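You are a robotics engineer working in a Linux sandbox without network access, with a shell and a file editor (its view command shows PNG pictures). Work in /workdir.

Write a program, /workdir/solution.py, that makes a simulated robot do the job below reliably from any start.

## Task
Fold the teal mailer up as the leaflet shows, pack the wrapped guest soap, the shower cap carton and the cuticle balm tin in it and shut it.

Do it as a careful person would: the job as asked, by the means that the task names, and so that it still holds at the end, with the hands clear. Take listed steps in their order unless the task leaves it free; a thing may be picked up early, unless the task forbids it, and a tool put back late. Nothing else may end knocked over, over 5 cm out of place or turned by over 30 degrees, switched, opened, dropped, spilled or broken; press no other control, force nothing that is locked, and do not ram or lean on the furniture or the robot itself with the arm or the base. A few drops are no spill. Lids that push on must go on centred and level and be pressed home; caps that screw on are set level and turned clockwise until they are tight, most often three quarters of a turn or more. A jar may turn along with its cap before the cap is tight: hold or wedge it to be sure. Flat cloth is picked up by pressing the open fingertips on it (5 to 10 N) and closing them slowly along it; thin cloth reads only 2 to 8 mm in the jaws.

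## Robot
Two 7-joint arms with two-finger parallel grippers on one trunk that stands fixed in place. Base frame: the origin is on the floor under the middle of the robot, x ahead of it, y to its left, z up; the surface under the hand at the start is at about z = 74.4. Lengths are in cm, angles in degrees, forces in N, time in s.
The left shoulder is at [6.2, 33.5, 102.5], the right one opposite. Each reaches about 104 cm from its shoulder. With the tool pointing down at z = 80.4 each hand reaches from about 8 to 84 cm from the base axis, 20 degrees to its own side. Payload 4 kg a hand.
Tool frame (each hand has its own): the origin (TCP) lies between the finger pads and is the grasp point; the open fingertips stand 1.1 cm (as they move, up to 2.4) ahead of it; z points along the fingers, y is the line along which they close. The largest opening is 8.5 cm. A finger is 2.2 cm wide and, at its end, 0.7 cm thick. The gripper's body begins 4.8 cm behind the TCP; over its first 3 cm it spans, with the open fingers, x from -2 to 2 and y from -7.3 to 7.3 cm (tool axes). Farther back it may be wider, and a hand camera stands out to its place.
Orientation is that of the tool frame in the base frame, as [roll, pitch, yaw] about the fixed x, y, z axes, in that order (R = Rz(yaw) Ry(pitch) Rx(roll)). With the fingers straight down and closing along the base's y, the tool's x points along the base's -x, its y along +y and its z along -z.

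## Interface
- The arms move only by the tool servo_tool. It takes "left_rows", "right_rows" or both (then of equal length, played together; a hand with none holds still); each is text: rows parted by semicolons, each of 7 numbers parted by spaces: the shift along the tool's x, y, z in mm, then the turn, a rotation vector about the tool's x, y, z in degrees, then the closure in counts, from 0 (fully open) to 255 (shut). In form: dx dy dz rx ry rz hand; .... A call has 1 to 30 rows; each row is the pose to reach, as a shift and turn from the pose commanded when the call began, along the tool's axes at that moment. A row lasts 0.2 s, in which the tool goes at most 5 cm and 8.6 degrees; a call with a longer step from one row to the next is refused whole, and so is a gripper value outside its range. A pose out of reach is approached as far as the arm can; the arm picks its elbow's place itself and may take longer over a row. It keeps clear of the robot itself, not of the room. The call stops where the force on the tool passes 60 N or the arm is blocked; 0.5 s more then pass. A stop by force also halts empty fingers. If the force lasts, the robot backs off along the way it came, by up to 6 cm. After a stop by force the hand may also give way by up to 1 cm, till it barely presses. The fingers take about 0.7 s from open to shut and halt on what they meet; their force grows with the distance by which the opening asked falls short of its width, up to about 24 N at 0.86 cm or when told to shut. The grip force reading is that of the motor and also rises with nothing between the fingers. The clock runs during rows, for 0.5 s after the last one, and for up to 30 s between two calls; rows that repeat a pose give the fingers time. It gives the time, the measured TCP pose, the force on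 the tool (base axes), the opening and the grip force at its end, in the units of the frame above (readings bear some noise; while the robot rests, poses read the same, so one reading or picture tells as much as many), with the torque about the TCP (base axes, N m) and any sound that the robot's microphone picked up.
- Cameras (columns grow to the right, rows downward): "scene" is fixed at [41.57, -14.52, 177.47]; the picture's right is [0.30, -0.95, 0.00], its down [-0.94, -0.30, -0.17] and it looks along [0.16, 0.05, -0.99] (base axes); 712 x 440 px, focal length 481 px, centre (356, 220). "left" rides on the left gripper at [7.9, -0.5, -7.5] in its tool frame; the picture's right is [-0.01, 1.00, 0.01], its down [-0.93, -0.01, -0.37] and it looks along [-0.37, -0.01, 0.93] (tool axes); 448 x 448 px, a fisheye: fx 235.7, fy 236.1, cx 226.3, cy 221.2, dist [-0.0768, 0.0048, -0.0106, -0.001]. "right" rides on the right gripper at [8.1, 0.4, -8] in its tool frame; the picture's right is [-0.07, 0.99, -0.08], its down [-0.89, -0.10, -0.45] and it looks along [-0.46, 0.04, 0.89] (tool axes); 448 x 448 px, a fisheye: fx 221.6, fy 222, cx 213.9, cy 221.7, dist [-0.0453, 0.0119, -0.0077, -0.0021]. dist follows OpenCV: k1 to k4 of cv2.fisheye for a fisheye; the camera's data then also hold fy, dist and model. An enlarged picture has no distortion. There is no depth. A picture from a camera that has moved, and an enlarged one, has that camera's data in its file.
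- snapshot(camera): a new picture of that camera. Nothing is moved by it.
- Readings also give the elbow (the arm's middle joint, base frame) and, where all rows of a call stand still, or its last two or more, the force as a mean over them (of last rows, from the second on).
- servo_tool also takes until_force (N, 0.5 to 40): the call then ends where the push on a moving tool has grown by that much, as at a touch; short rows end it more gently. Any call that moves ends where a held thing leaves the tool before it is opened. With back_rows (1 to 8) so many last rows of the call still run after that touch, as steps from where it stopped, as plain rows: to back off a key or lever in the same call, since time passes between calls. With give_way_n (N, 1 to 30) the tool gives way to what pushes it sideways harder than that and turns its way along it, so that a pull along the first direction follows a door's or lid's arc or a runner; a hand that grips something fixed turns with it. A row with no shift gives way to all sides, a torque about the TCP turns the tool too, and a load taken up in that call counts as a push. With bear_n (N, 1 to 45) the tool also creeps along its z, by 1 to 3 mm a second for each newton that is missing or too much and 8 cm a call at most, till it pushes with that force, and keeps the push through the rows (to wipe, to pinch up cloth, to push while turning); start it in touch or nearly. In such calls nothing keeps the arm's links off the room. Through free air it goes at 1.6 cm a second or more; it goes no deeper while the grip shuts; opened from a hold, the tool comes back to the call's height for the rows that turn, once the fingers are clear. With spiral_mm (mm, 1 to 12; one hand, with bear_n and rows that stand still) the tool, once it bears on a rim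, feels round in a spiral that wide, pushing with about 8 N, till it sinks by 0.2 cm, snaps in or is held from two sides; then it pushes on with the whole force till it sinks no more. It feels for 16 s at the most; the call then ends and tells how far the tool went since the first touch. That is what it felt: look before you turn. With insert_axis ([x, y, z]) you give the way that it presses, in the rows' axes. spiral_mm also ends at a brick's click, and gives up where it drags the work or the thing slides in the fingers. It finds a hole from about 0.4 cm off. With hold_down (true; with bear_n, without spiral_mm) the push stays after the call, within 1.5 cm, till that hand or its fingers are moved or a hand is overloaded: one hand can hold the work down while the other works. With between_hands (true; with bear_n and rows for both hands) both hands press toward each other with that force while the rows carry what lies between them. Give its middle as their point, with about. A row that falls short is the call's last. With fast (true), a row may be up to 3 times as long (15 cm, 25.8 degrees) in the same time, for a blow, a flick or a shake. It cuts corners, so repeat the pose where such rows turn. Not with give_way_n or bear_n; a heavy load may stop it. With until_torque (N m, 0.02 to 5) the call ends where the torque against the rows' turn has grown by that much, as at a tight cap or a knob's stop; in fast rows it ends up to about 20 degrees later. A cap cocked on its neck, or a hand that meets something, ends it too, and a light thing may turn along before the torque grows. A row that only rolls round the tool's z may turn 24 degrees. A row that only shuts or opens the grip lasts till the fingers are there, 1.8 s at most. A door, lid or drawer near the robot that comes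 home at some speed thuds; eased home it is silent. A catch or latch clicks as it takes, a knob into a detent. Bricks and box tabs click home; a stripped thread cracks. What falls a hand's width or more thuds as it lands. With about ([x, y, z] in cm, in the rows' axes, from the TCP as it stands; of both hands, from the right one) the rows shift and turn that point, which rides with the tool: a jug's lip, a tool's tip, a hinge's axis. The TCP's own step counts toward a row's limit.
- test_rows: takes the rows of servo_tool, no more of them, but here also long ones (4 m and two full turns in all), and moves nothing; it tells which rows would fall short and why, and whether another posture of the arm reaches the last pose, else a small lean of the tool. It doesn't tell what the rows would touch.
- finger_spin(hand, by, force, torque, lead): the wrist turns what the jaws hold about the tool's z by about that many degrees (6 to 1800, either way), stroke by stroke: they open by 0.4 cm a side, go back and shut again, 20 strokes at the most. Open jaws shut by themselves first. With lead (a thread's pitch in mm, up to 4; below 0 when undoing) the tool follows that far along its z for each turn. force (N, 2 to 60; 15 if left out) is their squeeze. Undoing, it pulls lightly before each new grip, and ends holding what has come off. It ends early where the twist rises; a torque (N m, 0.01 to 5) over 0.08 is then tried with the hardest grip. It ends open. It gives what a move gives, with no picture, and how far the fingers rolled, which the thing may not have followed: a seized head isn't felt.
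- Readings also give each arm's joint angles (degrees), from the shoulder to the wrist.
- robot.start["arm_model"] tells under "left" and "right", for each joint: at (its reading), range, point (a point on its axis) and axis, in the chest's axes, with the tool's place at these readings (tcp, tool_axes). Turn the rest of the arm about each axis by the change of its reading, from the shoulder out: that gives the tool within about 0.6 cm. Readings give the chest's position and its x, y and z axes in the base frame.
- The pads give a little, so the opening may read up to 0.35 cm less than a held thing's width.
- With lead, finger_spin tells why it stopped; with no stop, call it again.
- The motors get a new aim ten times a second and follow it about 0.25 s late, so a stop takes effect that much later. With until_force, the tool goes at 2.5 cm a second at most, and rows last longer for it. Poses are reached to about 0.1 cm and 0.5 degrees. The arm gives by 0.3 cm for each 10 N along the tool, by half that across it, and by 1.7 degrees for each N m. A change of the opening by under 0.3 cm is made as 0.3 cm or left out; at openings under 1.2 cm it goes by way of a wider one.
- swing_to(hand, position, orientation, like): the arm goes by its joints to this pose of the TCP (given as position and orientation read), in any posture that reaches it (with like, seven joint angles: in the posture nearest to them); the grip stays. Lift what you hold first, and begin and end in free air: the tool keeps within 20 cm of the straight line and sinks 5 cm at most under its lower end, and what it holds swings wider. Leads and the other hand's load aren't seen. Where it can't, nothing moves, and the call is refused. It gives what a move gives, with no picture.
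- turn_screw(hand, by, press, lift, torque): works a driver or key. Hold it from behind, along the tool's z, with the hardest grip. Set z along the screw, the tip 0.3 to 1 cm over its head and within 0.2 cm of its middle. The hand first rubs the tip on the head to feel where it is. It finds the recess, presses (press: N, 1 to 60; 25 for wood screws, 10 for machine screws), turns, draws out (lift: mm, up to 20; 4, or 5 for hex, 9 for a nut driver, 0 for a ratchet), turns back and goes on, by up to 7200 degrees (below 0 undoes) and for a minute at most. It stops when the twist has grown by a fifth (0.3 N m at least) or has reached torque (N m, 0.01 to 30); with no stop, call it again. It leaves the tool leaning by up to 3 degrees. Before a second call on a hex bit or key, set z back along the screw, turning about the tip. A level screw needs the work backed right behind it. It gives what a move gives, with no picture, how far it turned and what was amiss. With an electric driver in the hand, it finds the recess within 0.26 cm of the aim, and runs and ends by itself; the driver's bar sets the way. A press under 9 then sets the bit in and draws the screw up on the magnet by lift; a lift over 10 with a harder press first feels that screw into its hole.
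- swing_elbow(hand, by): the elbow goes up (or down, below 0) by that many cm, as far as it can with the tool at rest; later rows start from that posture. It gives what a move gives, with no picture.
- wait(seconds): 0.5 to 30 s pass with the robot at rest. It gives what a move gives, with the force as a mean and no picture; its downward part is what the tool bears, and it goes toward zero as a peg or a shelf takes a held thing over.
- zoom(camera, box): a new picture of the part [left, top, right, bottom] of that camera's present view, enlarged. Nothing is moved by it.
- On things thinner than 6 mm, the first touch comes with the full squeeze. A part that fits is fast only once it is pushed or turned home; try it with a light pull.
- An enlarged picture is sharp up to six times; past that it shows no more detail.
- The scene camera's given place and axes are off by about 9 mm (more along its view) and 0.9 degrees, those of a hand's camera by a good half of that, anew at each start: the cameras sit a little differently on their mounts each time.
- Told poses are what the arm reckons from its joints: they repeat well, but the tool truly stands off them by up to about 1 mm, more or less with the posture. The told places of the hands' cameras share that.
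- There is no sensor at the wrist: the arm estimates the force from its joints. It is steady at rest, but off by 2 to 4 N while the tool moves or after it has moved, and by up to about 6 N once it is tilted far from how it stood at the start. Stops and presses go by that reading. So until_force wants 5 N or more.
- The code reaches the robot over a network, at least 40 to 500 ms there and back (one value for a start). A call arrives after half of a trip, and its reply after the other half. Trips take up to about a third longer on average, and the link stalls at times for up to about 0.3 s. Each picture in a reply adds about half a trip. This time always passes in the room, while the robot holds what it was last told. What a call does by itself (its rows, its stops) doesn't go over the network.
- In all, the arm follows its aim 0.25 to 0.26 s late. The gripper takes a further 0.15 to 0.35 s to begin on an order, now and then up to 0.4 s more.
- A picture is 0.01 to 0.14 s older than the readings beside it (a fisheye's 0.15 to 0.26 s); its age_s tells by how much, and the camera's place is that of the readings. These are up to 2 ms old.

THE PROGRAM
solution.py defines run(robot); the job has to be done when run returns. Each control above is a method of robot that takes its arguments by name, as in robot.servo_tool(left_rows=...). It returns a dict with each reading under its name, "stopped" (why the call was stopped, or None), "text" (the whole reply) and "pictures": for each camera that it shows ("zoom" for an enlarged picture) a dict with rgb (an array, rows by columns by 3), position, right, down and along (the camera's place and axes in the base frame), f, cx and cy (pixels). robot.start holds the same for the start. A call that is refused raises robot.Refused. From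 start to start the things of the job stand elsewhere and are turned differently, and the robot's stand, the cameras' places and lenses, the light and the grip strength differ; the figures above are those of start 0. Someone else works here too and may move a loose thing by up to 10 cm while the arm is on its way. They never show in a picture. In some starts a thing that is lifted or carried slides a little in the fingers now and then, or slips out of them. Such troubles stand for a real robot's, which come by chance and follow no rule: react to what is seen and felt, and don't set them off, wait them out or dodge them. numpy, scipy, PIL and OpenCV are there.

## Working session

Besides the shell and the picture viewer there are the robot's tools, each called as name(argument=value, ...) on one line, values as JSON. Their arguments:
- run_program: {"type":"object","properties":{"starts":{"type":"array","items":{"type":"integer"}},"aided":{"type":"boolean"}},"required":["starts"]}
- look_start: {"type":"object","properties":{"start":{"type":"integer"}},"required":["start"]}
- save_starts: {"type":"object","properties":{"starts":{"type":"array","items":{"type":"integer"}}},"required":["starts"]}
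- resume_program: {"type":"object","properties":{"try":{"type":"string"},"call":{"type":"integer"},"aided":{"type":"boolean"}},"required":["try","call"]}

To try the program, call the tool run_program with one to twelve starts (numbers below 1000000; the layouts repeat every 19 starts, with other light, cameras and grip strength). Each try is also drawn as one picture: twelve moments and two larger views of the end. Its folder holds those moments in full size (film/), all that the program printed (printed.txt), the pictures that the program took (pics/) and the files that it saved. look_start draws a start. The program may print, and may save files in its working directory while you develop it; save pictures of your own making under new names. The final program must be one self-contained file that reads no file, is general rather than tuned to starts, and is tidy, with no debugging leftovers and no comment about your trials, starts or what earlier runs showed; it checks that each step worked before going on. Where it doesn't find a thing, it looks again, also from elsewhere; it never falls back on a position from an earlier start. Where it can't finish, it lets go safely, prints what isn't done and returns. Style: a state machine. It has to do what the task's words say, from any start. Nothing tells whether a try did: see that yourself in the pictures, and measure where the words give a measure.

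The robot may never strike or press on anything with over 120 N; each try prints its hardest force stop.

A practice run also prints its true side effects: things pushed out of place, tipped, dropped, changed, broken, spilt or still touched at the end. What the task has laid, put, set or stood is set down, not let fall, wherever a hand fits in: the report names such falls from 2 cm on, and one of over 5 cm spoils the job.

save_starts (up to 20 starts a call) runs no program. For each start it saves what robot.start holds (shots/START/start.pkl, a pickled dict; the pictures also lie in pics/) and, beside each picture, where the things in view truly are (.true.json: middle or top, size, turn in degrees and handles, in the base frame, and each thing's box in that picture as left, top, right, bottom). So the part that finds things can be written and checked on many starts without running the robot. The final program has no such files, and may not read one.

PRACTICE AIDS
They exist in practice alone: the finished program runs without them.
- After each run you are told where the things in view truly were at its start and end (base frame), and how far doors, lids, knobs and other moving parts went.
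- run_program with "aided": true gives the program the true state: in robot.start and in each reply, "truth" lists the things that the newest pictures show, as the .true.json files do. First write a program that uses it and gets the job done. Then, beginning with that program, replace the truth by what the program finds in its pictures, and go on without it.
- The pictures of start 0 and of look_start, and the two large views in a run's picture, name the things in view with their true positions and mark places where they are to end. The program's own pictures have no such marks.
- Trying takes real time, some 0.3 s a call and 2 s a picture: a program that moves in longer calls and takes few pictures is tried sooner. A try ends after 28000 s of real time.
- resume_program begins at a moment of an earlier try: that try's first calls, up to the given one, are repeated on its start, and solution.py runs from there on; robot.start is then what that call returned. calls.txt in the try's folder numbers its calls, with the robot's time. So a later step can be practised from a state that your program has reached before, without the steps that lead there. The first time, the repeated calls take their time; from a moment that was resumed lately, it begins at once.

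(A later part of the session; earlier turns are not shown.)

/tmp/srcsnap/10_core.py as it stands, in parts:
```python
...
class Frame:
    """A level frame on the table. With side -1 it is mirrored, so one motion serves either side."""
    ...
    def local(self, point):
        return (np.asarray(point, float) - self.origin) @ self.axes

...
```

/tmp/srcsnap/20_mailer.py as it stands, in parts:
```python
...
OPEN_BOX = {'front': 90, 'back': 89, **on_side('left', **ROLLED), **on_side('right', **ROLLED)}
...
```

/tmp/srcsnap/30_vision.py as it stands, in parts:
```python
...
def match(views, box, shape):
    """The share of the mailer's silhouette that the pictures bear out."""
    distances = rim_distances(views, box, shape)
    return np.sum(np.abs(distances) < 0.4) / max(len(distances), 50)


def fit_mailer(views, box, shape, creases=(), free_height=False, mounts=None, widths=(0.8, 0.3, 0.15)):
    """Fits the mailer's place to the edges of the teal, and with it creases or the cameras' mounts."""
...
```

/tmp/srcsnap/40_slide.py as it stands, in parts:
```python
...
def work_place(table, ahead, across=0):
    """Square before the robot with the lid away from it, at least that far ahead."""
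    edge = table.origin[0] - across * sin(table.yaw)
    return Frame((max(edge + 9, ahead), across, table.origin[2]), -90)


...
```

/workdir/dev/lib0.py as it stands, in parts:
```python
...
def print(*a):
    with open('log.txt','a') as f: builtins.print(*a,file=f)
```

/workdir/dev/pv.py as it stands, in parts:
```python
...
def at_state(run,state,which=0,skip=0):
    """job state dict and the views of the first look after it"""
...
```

View /workdir/runs/052_start16/pics/000_scene.png

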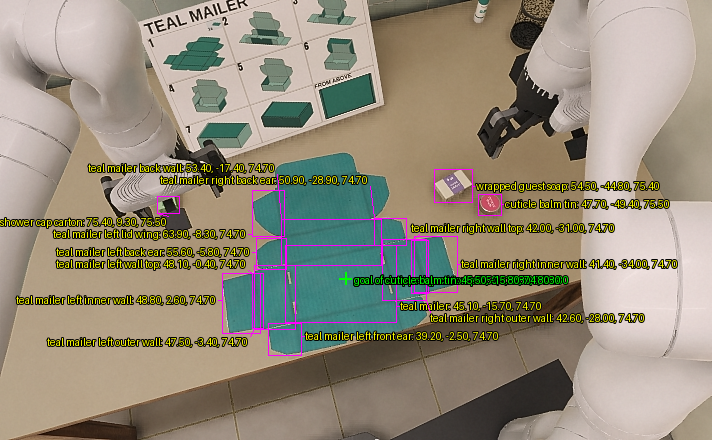

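```bash
cd /workdir && sed -n 128,142p dev/mock.py; for r in runs/049_start*; do echo $r; grep -A1 "== turn_wings_in" $r/log.txt | cut -c1-150; grep "^fit" $r/log.txt | sed -E 's/.*M\[([^]]*)\].*/\1/' | awk '{if (($1>0.6||$1<-0.6)||($2>0.6||$2<-0.6)) print "   off", $0}'; done; cat dev/debug.py
```

```text
            if gap<14: W('armgap',14-gap)
        if abs(a.line[:,1]).max()>58: W('wide',abs(a.line[:,1]).max())
        if a.line[:,2].min()<s.T+7: W('low',s.T+7-a.line[:,2].min())
        for i in np.where(mg<[4,4,4,3,4,4,10])[0]: W('j%d'%(i+1),abs(math.degrees(a.q[i])))
        for x in np.linspace(p,a.pts[5],5):
            if x[0]<21 and abs(x[1])<48 and x[2]<78: W('beam',21-x[0])
        ex,ea=s.edge
        for x in list(np.linspace(p,a.pts[5],4)):
            v=(x[0]-ex)*math.cos(math.radians(ea))+x[1]*math.sin(math.radians(ea))+4.5-42-.25*(x[2]-s.T)
            if v>0 and x[2]<s.T+35 and x[0]>68: W('leaflet?',v)
    def reply(s,stopped=None):
        d=s.d; r={'t':d.time,'stopped':stopped,'text':'t: 0'+s.sound,'pictures':{}}; s.sound=''
        for h in s.arm:
            b=d.body(h[0]); r.update({h+'_position':list(b.xpos*100),h+'_orientation':list(Rot.from_quat(np.roll(b.xquat,-1)).as_euler('xyz',degrees=True)),h+'_ft_force':list(s.F[h[0]]),h+'_gripper_width':d.joint(h[0]+'y0').qpos[0]*200,h+'_joint angles':list(np.degrees(s.arm[h].q)),h+'_grip_force':abs(float(d.actuator_force[4*(h=='right')])),h+'_wrist_torque':[0,0,0],h+'_elbow':list(s.arm[h].fk(s.arm[h].q)[2][3])})
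        def T(n,b,**k):
runs/049_start11
== turn_wings_in #440 wide 54
fit #446 t=808 r=1373 [47.1 0.2 73.5] -90.1 match 0.96 |M[-0.1 -0.1 0.2] 0.1 lbe=90 liw=92 low=90 lwt=88 rbe=90 rfe=90 riw=92 rlw=-1 row=90 rwt=88
runs/049_start12
== turn_wings_in #400 wide 54
fit #406 t=666 r=1182 [47.1 -0.2 74.2] -90.2 match 0.95 |M[-0. -0.1 0.2] 0.2 lbe=90 liw=92 llw=-1 low=90 lwt=89 rbe=90 rfe=90 riw=92 row=90 rwt=88
runs/049_start13
== turn_wings_in #925 wide 54
fit #931 t=1446 r=2551 [47.1 0.3 73.8] -89.4 match 0.93 |M[ 0. -0.3 0.1] -0.6 lbe=90 liw=92 low=90 lwt=87 rbe=90 rfe=90 riw=92 rlw=-1 row=90 rwt=88
runs/049_start14
== turn_wings_in #536 wide 55
fit #542 t=975 r=1630 [47.1 -0.3 73.1] -90.3 match 0.96 |M[ 0. -0.2 0.1] 0.3 lbe=90 liw=92 llw=-1 low=90 lwt=88 rbe=90 rfe=90 riw=92 row=90 rwt=88
runs/049_start15
== turn_wings_in #401 wide 55
fit #407 t=836 r=1462 [51.5 -0.1 74.6] -89.8 match 0.96 |M[ 0.1 -0.1 0.2] -0.2 lfe=90 llw=-1 low=90 lwt=88 rbe=90 rfe=90 riw=92 row=90 rwt=88
runs/049_start16
== turn_wings_in #395 wide 54
fit #401 t=771 r=1349 [47.2 0.3 74.5] -88.8 match 0.99 |M[ 0.2 -0.3 0.2] -0.2 lbe=90 liw=92 llw=-1 low=90 lwt=88 rbe=90 riw=92 rlw=-1 row=90 rwt=87


import builtins, pickle, time
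np.set_printoptions(precision=1,suppress=True,linewidth=200)
def log(*a):
    with open('log.txt','a') as f: builtins.print(*a,file=f)
TRUTH={}; FRESH=set(); DBG={}; SCENE=MOCK=JOB=None; PICS=True
def dbg_truth(r):
    for t in r.get('truth',[]):
        n=t['name'].replace('teal mailer ',''); TRUTH[n]=t; FRESH.add(n)
def dbg_reply(r):
    FRESH.clear(); dbg_truth(r)
    for l in r['text'].split('\n'):
        if not l.startswith(('left_','right_','t:','chest','left joint','right joint','stops so')): log('  !',l[:230])
def true_frame(z=None):
    m=TRUTH['teal mailer']
    return Frame([*m['centre'][:2],m['foot_top_z'][0] if z is None else z],m['yaw'])
class Counted:
    def __init__(s,robot): s.r=robot; s.n=0; s.start=robot.start; s.Refused=robot.Refused; s.t=0
    def __getattr__(s,k):
        def f(**kw):
            s.n+=1; r=getattr(s.r,k)(**kw); dbg_truth(r); s.t=r.get('t',s.t); DBG['wide']=max(DBG.get('wide',0),-r.get('right_elbow',[0,0])[1]); return r
        return f
def dbg_begin(robot):
    global SCENE
    r=Counted(robot); dbg_truth(robot.start); DBG['t0']=time.time()
    SCENE=robot.start.get('pictures',{}).get('scene') or r.snapshot(camera='scene')['pictures']['scene']
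    return r
def dbg(job,tag,frame=None,pic=False,joints=False):
    a=job.arms; F=frame or job.box or Frame((0,0,SURFACE),0)
    if pic and job.box and (PICS or 'SETBACK' in tag):
        c=SCENE
        d=job.box.point(0,2,4)-c['position']; k=c['f']/(d@c['along']); x,y=c['cx']+k*(d@c['right']),c['cy']+k*(d@c['down'])
        job.robot.zoom(camera='scene',box=[int(max(0,x-28*k)),int(max(0,y-22*k)),int(min(711,x+28*k)),int(min(439,y+22*k))])
    o='%s #%d t=%.0f'%(tag,job.robot.n,a.reading['t'])
    for h in HANDS: o+=' |%s%s F%s w%.2f'%(h[0],F.local(a.measured(h).tip),np.round(a.force(h)@F.axes).astype(int),a.width(h))+(str(np.round(a.reading[h+'_joint angles']).astype(int)) if joints else '')
    m=TRUTH.get('teal mailer')
    if m: o+=' |M%s %.0f %s '%(F.local(m['centre']),wrap(m['yaw']-F.yaw),m['tilt'])+' '.join('%s=%.0f'%(''.join(x[0] for x in n.split()),t['now']) for n,t in sorted(TRUTH.items()) if 'now' in t and abs(t['now'])>.6 and n in FRESH)
    if tag in('set down','pushed','shut'): o+=' '.join(' %s%s %.0f'%(i.name[:3],F.local(TRUTH[i.name]['centre']),wrap(TRUTH[i.name]['yaw']-F.yaw-90,0,180)) for i in ITEMS if i.name in FRESH and norm(F.local(TRUTH[i.name]['centre']))<14)
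    log(' '.join(o.split()))
def dbg_fit(job,views,box,shape,creases):
    m=TRUTH.get('teal mailer')
    o='fit #%d t=%.0f r=%.0f %s %.1f match %.2f'%(job.robot.n,job.robot.t,time.time()-DBG['t0'],box.origin,box.yaw,match(views,box,shape))+''.join(' %s=%.0f'%(c,shape[c]) for c in creases)
    if m: o+=' |M%s %.1f '%(box.local(m['centre']),wrap(m['yaw']-box.yaw))+' '.join('%s=%.0f'%(''.join(x[0] for x in n.split()),t['now']) for n,t in sorted(TRUTH.items()) if 'now' in t and abs(t['now'])>.6 and n in FRESH)
    log(' '.join(o.split()))
def dbg_item(item,found):
    t=TRUTH.get(item.name)
    log('  item',item.name[:7],'none %.2f'%DBG['score'] if found is None else '%s %.0f score %.2f'%(found.origin[:2],found.yaw,DBG['score'])+(' err %s %.0f'%((found.origin-t['centre'])[:2],wrap(found.yaw-t['yaw'],0,180)) if t else ''))
def dbg_state(job,name):
    log('==',name,'#%d'%job.robot.n,'wide %.0f'%DBG.pop('wide',0))
    if not MOCK:
        fr=lambda f:f and (list(f.origin),f.yaw)
        d={k:v for k,v in vars(job).items() if k not in('robot','arms','eyes','box','table','packed','shifted')}
        d.update(state=name,box=fr(job.box),table=fr(job.table),packed=[i.name for i in job.packed],height=job.eyes.height,mounts=job.eyes.mounts,empty=job.arms.empty,preload=job.arms.preload,aim={h:(p.tip,p.axes,p.width) for h,p in job.arms.aim.items()})
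        DBG.setdefault('states',{})[job.robot.n]=pickle.dumps(d); pickle.dump(DBG['states'],open('states.pkl','wb'))
def restore(robot,blob,aims=True):
    global JOB
    robot=dbg_begin(robot); j=JOB=Job(robot); d=pickle.loads(blob); fr=lambda f:f and Frame(*f)
    j.eyes.height,j.eyes.mounts,j.arms.empty,j.arms.preload=(d.pop(k) for k in('height','mounts','empty','preload')); aim=d.pop('aim')
    if aims: j.arms.aim={h:Pose(*p) for h,p in aim.items()}
    d.update(box=fr(d['box']),table=fr(d['table']),packed=[i for i in ITEMS if i.name in d['packed']]); st=d.pop('state'); vars(j).update(d); j.survey=getattr(j,st,None)
    return j
def handzoom(j,cam,p,r):
    v=View(cam,j.robot.snapshot(camera=cam)['pictures'][cam],j.eyes.height); x,y=v.project(p); k=r/v.pixel_size(p)
    try: j.robot.zoom(camera=cam,box=[int(max(0,x-k)),int(max(0,y-k)),int(min(447 if cam!='scene' else 711,x+k)),int(min(439,y+k))])
    except Exception as e: log('zoom',e)
```

```bash
cd /workdir && cat dev/pv.py; grep -c . runs/049_start11/log.txt; grep -A3 "== pack" runs/049_start11/log.txt | cut -c1-200 | head -20; tail -5 runs/049_start1*/log.txt | cut -c1-220
```

```text
import sys,json,glob,pickle; sys.path[:0]=['/workdir','/workdir/dev']
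from solution import *
def load(run,name,h=74.4):
    f=glob.glob(f'/workdir/runs/{run}/pics/{name}*.png')[0]; p=json.load(open(f[:-4]+'.json'))
    p={k:np.array(v) if isinstance(v,list) else v for k,v in p.items()}; p['rgb']=cv2.imread(f)[...,::-1].copy()
    return View(f.split('_')[-1][:-4],p,h)
def at_state(run,state,which=0,skip=0):
    """job state dict and the views of the first look after it"""
    S=pickle.load(open(f'/workdir/runs/{run}/states.pkl','rb')); n,d=[(n,d) for n,d in ((n,pickle.loads(b)) for n,b in S.items()) if d['state']==state][which]
    calls=[l.split() for l in open(f'/workdir/runs/{run}/calls.txt')]; snaps=[int(c[0]) for c in calls if c[0].isdigit() and c[3]=='snapshot']
    pics=sorted(f.split('/')[-1][:-4] for f in glob.glob(f'/workdir/runs/{run}/pics/*.png') if 'zoom' not in f and '/000_' not in f)
    assert len(pics)==len(snaps),(len(pics),len(snaps))
    starts=[i for i,s in enumerate(snaps) if s>n and snaps[i-1]!=s-1]; i=starts[skip]; names=[pics[i]]
    while i+1<len(snaps) and snaps[i+1]==snaps[i]+1: i+=1; names.append(pics[i])
    views=[load(run,x,d['height']) for x in names]; [v.remount(d['mounts'][v.camera]) for v in views]
    return d,views,names
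187
== pack #294 wide 61
fit #302 t=582 r=1128 [47.1 0.2 73.5] -89.9 match 0.98 |M[-0.1 -0.1 0.2] -0.1 lbe=90 liw=92 low=90 lwt=88 l=-1 rbe=90 rfe=90 riw=92 rlw=-1 row=90 rwt=88
  item wrapped none 0.10
  item shower  none 0.10
--
== pack #353 wide 55
fit #359 t=678 r=1229 [47.1 0.2 73.5] -90.0 match 0.97 |M[-0.1 -0.1 0.2] -0.0 lbe=90 lfe=90 liw=92 low=90 lwt=88 l=-1 rbe=90 rfe=90 riw=92 rlw=-1 row=90 rwt=88
  item wrapped [45.5 -5. ] -9 score 0.33 err [-0.1 -0.2] -4
  item shower  none 0.10
--
== pack #394 wide 55
fit #400 t=739 r=1300 [47.1 0.1 73.5] -90.1 match 0.97 |M[-0.2 -0.1 0.2] 0.1 lbe=90 liw=92 low=90 lwt=88 rbe=90 rfe=90 riw=92 rlw=-1 row=90 rwt=88
  item wrapped [45.5 -4.9] -9 score 0.32 err [-0.1 -0.1] -4
  item shower  [46.1  5.3] -2 score 0.37 err [-0.2 -0.1] 0
--
== pack #431 wide 55
fit #437 t=794 r=1360 [47.1 0.2 73.5] -90.1 match 0.97 |M[-0.1 -0.1 0.2] 0.1 lbe=90 lfe=90 liw=92 low=90 lwt=88 rbe=90 riw=92 rlw=-1 row=90 rwt=88
  item wrapped [45.5 -5.2] -9 score 0.33 err [-0.1 -0.1] -4
  item shower  [46.1  5.8] -1 score 0.38 err [-0.2  0. ] -0tail: option used in invalid context -- 5
```

```bash
cd /workdir && for r in runs/049_start1*; do grep -E "^(shut|fit)" $r/log.txt | tail -n 2 | cut -c1-330; done; cat > /tmp/t.py <<'EOF'
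import sys; sys.path.insert(0,'/workdir/dev')
from pv import *
for run in ['049_start%d'%k for k in range(11,17)]:
    for st,w,sk in (('pack',0,0),('turn_wings_in',0,0),('turn_wings_in',0,1)):
        d,views,names=at_state(run,st,w,sk)
        box=work_place(Frame(*d['table']),57 if sk else 47)
        b0,_=fit_mailer(views,box,OPEN_BOX)
        o='%s %s %d m%.2f'%(run,st,sk,match(views,b0,OPEN_BOX))
        for cr in (('back',),('lid',),('back','lid')):
            b,s=fit_mailer(views,box,OPEN_BOX,cr)
            o+=' | %s m%.2f %s'%(b0.local(b.origin)[:2].round(2).tolist(),match(views,b,s),[round(s[c],1) for c in cr])
        print(o)
EOF
python3 /tmp/t.py; for r in runs/049_start1*; do grep -A4 "== turn_wings_in" $r/log.txt | grep ^fit | cut -c1-190; done
```

```text
shut #482 t=911 |l[-10. 0.1 5.7] F[-1 1 14] w5.11 |r[ 2.5 -3.8 14.7] F[0 2 1] w6.12 |M[0.2 0.2 0.2] -0 0 bw=91 fw=89 lbe=90 lfe=90 liw=92 llw=88 low=90 lwt=88 l=89 rwt=88 tf=90 wra[ 5.6 -1. 1.1] -5 sho[-5.3 -0.4 1.1] -1 cut[0. 0.3 1.2] 48
fit #493 t=933 r=1620 [57.2 -0.4 73.5] -90.4 match 0.90 lid=90 tuck=90 |M[-0.2 0.2 0.2] -0.6 bw=91 fw=89 liw=92 llw=88 low=90 lwt=88 l=89 riw=92 rlw=88 row=90 rwt=88 tf=90
shut #440 t=764 |l[-9.9 0.1 5.8] F[1 1 8] w5.04 |r[ 2.6 -3.6 14.6] F[-1 -1 1] w6.12 |M[0.3 0.4 0.2] 0 0 bw=91 fw=89 lbe=90 liw=92 llw=88 low=90 lwt=88 l=89 rlw=88 rwt=88 tf=90 wra[ 6.3 -0.2 1.1] -4 sho[-5.8 -0.3 1.2] 2 cut[0.1 0.3 1.2] -13
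fit #450 t=783 r=1415 [57.2 -0.2 74.2] -90.1 match 0.99 lid=90 tuck=90 |M[0.1 0.2 0.2] 0.1 bw=91 fw=89 liw=92 llw=88 low=90 lwt=88 l=89 riw=92 rlw=88 row=90 rwt=88 tf=90
shut #965 t=1545 |l[-10.1 0.2 5.7] F[ 1 -1 6] w5.04 |r[ 2.5 -3.7 14.6] F[-1 0 1] w5.84 |M[0.2 0.3 0.1] -0 0 bw=91 fw=89 lbe=90 lfe=90 liw=92 llw=89 low=90 lwt=87 l=90 rwt=88 tf=90 wra[ 6.1 -0.5 1.2] -3 sho[-5.9 -0.2 1.1] 2 cut[-0.1 -0.2 1.1] -42
fit #975 t=1565 r=2830 [57.5 -0.2 73.8] -89.0 match 0.90 lid=90 tuck=90 |M[-0. 0.1 0.1] -1.0 lbe=90 lfe=90 liw=92 llw=89 low=90 lwt=87 l=90 rbe=90 riw=92 rlw=88 row=90 rwt=88
shut #578 t=1082 |l[-10.1 0.2 5.7] F[-2 -1 8] w5.09 |r[ 2.6 -3.7 14.5] F[ 1 1 -1] w5.85 |M[0.2 0.3 0.1] 0 0 bw=91 fw=89 lbe=90 liw=92 llw=89 low=90 lwt=88 l=91 rlw=89 rwt=88 tf=89 wra[ 6. -0.8 1.1] -6 sho[-5.7 -0.8 1.1] 0 cut[ 0.1 -0.4 1. ] 47
fit #588 t=1104 r=1880 [57.4 -0.3 73.1] -89.7 match 0.94 lid=110 tuck=91 |M[-0.1 0.2 0.1] -0.3 bw=91 fw=89 liw=92 llw=88 low=90 lwt=88 l=91 riw=92 rlw=89 row=90 rwt=88 tf=89
shut #442 t=949 |l[-10. 0. 5.8] F[-2 0 12] w5.09 |r[ 2.5 -3.6 14.7] F[ 0 0 -1] w5.89 |M[0.1 0.4 0.2] 0 0 bw=91 fw=89 lbe=90 liw=92 llw=88 low=90 lwt=88 l=89 rlw=88 rwt=88 tf=90 wra[ 5.7 -0.5 1.2] -4 sho[-5.9 -0.8 1.2] 4 cut[-0.2 -0.4 1.1] 58
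fit #452 t=972 r=1717 [57.4 0.1 74.6] -89.9 match 0.93 lid=90 tuck=90 |M[0.2 0.2 0.2] -0.1 bw=91 fw=89 liw=92 llw=88 low=90 lwt=88 l=89 riw=92 rlw=88 row=90 rwt=88 tf=90
shut #436 t=877 |l[-10. 0.1 5.8] F[ 1 -2 10] w5.08 |r[ 2.5 -3.9 14.8] F[-2 -2 -2] w5.88 |M[0.3 0.4 0.2] -0 0 bw=91 fw=89 liw=92 llw=88 low=90 lwt=88 l=88 riw=92 rlw=89 rwt=87 tf=91 wra[ 5.2 -0.4 1.1] -4 sho[-2.6 -0.3 1.2] -88 cut[-0.1 -0.8 2.9] -83
fit #446 t=898 r=1604 [57.7 -0.1 74.5] -90.0 match 0.98 lid=90 tuck=90 |M[0.1 0.1 0.2] 0.0 bw=91 fw=89 liw=92 llw=88 low=90 lwt=88 l=88 riw=92 rlw=89 row=90 rwt=87 tf=91
049_start11 pack 0 m0.98 | [0.02, 0.04] m0.98 [np.float64(89.5)] | [0.02, 0.04] m0.98 [np.float64(0.8)] | [0.02, 0.04] m0.98 [np.float64(88.6), np.float64(1.3)]
049_start11 turn_wings_in 0 m0.97 | [0.01, 0.03] m0.97 [np.float64(89.6)] | [0.01, 0.02] m0.97 [np.float64(0.8)] | [0.01, 0.02] m0.97 [np.float64(88.9), np.float64(0.9)]
049_start11 turn_wings_in 1 m0.94 | [0.08, 0.08] m0.96 [np.float64(90.2)] | [0.09, 0.07] m0.95 [np.float64(1.5)] | [0.09, 0.09] m0.95 [np.float64(91.9), np.float64(-2.4)]
049_start12 pack 0 m0.95 | [-0.03, 0.17] m0.98 [np.float64(89.7)] | [-0.01, 0.15] m0.98 [np.float64(1.0)] | [-0.03, 0.2] m0.97 [np.float64(91.0), np.float64(-1.7)]
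049_start12 turn_wings_in 0 m0.95 | [0.01, 0.12] m0.98 [np.float64(89.6)] | [0.01, 0.12] m0.98 [np.float64(0.8)] | [0.01, 0.13] m0.98 [np.float64(90.4), np.float64(-1.1)]
049_start12 turn_wings_in 1 m0.93 | [-0.0, 0.22] m0.98 [np.float64(89.8)] | [-0.01, 0.19] m0.97 [np.float64(1.1)] | [-0.01, 0.26] m0.99 [np.float64(91.4), np.float64(-2.1)]
049_start13 pack 0 m0.09 | [-0.11, 3.06] m0.20 [np.float64(106.2)] | [0.53, 4.16] m0.24 [np.float64(21.1)] | [-0.16, 3.04] m0.21 [np.float64(103.9), np.float64(4.7)]
049_start13 turn_wings_in 0 m0.95 | [-0.02, 0.25] m0.88 [np.float64(89.9)] | [-0.02, 0.23] m0.90 [np.float64(1.3)] | [-0.03, 0.06] m0.93 [np.float64(87.5), np.float64(2.7)]
049_start13 turn_wings_in 1 m0.27 | [-0.01, 0.03] m0.28 [np.float64(80.8)] | [0.06, 0.13] m0.29 [np.float64(-13.3)] | [0.04, 0.13] m0.28 [np.float64(82.7), np.float64(-2.4)]
049_start14 pack 0 m0.96 | [-0.0, -0.01] m0.95 [np.float64(89.0)] | [0.0, -0.01] m0.95 [np.float64(0.0)] | [-0.0, 0.01] m0.95 [np.float64(89.4), np.float64(-0.5)]
049_start14 turn_wings_in 0 m0.96 | [-0.0, 0.04] m0.97 [np.float64(89.2)] | [-0.0, 0.04] m0.97 [np.float64(0.3)] | [0.0, 0.04] m0.97 [np.float64(89.3), np.float64(-0.2)]
049_start14 turn_wings_in 1 m0.96 | [-0.02, 0.1] m0.99 [np.float64(89.3)] | [-0.02, 0.07] m0.99 [np.float64(0.2)] | [-0.01, 0.14] m0.99 [np.float64(90.3), np.float64(-1.4)]
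049_start15 pack 0 m0.96 | [-0.0, 0.01] m0.97 [np.float64(89.0)] | [-0.0, 0.0] m0.97 [np.float64(-0.0)] | [0.0, 0.01] m0.94 [np.float64(90.3), np.float64(-1.8)]
049_start15 turn_wings_in 0 m0.96 | [-0.03, 0.12] m0.97 [np.float64(89.4)] | [-0.02, 0.11] m0.97 [np.float64(0.5)] | [-0.02, 0.13] m0.97 [np.float64(90.0), np.float64(-0.9)]
049_start15 turn_wings_in 1 m0.93 | [0.01, 0.13] m0.96 [np.float64(89.6)] | [0.0, 0.05] m0.96 [np.float64(0.4)] | [0.0, 0.13] m0.95 [np.float64(91.3), np.float64(-2.5)]
049_start16 pack 0 m0.99 | [-0.01, -0.04] m0.97 [np.float64(88.6)] | [-0.0, -0.01] m0.97 [np.float64(-0.4)] | [-0.01, -0.05] m0.96 [np.float64(87.6), np.float64(1.4)]
049_start16 turn_wings_in 0 m0.99 | [-0.01, -0.04] m0.95 [np.float64(88.4)] | [-0.01, -0.03] m0.96 [np.float64(-0.8)] | [-0.01, -0.05] m0.96 [np.float64(87.2), np.float64(1.7)]
049_start16 turn_wings_in 1 m1.00 | [0.0, -0.0] m1.00 [np.float64(89.0)] | [0.0, -0.0] m1.00 [np.float64(0.0)] | [0.0, -0.01] m1.00 [np.float64(89.1), np.float64(-0.1)]
fit #446 t=808 r=1373 [47.1 0.2 73.5] -90.1 match 0.96 |M[-0.1 -0.1 0.2] 0.1 lbe=90 liw=92 low=90 lwt=88 rbe=90 rfe=90 riw=92 rlw=-1 row=90 rwt=88
fit #455 t=823 r=1396 [57.3 0. 73.5] -90.8 match 0.94 |M[-0.1 -0.5 0.2] 0.8 lfe=90 liw=92 low=90 lwt=88 rbe=90 riw=92 rlw=-1 row=90 rwt=88
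fit #406 t=666 r=1182 [47.1 -0.2 74.2] -90.2 match 0.95 |M[-0. -0.1 0.2] 0.2 lbe=90 liw=92 llw=-1 low=90 lwt=89 rbe=90 rfe=90 riw=92 row=90 rwt=88
fit #415 t=680 r=1204 [57. -0. 74.2] -90.0 match 0.93 |M[-0. -0.1 0.2] 0.0 lbe=90 lfe=90 liw=92 llw=-1 low=90 lwt=89 rbe=90 riw=92 row=90 rwt=88
fit #931 t=1446 r=2551 [47.1 0.3 73.8] -89.4 match 0.93 |M[ 0. -0.3 0.1] -0.6 lbe=90 liw=92 low=90 lwt=87 rbe=90 rfe=90 riw=92 rlw=-1 row=90 rwt=88
fit #940 t=1460 r=2573 [57.3 0. 73.8] -89.7 match 0.92 |M[ 0. -0.4 0.1] -0.3 lbe=90 lfe=90 liw=92 low=90 lwt=87 riw=92 rlw=-1 row=90 rwt=88
fit #542 t=975 r=1630 [47.1 -0.3 73.1] -90.3 match 0.96 |M[ 0. -0.2 0.1] 0.3 lbe=90 liw=92 llw=-1 low=90 lwt=88 rbe=90 rfe=90 riw=92 row=90 rwt=88
fit #551 t=990 r=1652 [57.3 -0. 73.1] -90.0 match 0.96 |M[-0. -0.2 0.1] 0.0 lbe=90 liw=92 llw=-1 low=90 lwt=88 l=-1 rbe=90 riw=92 row=90 rwt=88
fit #407 t=836 r=1462 [51.5 -0.1 74.6] -89.8 match 0.96 |M[ 0.1 -0.1 0.2] -0.2 lfe=90 llw=-1 low=90 lwt=88 rbe=90 rfe=90 riw=92 row=90 rwt=88
fit #416 t=853 r=1487 [57.2 0. 74.6] -90.3 match 0.93 |M[ 0.1 -0.2 0.2] 0.3 lbe=90 lfe=90 liw=92 llw=-1 low=90 lwt=88 rbe=90 rfe=90 riw=92 row=90 rwt=88
fit #401 t=771 r=1349 [47.2 0.3 74.5] -88.8 match 0.99 |M[ 0.2 -0.3 0.2] -0.2 lbe=90 liw=92 llw=-1 low=90 lwt=88 rbe=90 riw=92 rlw=-1 row=90 rwt=87
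fit #410 t=786 r=1372 [57.4 0. 74.5] -89.9 match 1.00 |M[ 0.1 -0.4 0.2] -0.1 lbe=90 liw=92 llw=-1 low=90 lwt=88 l=-1 rbe=90 riw=92 rlw=-1 row=90 rwt=87
```

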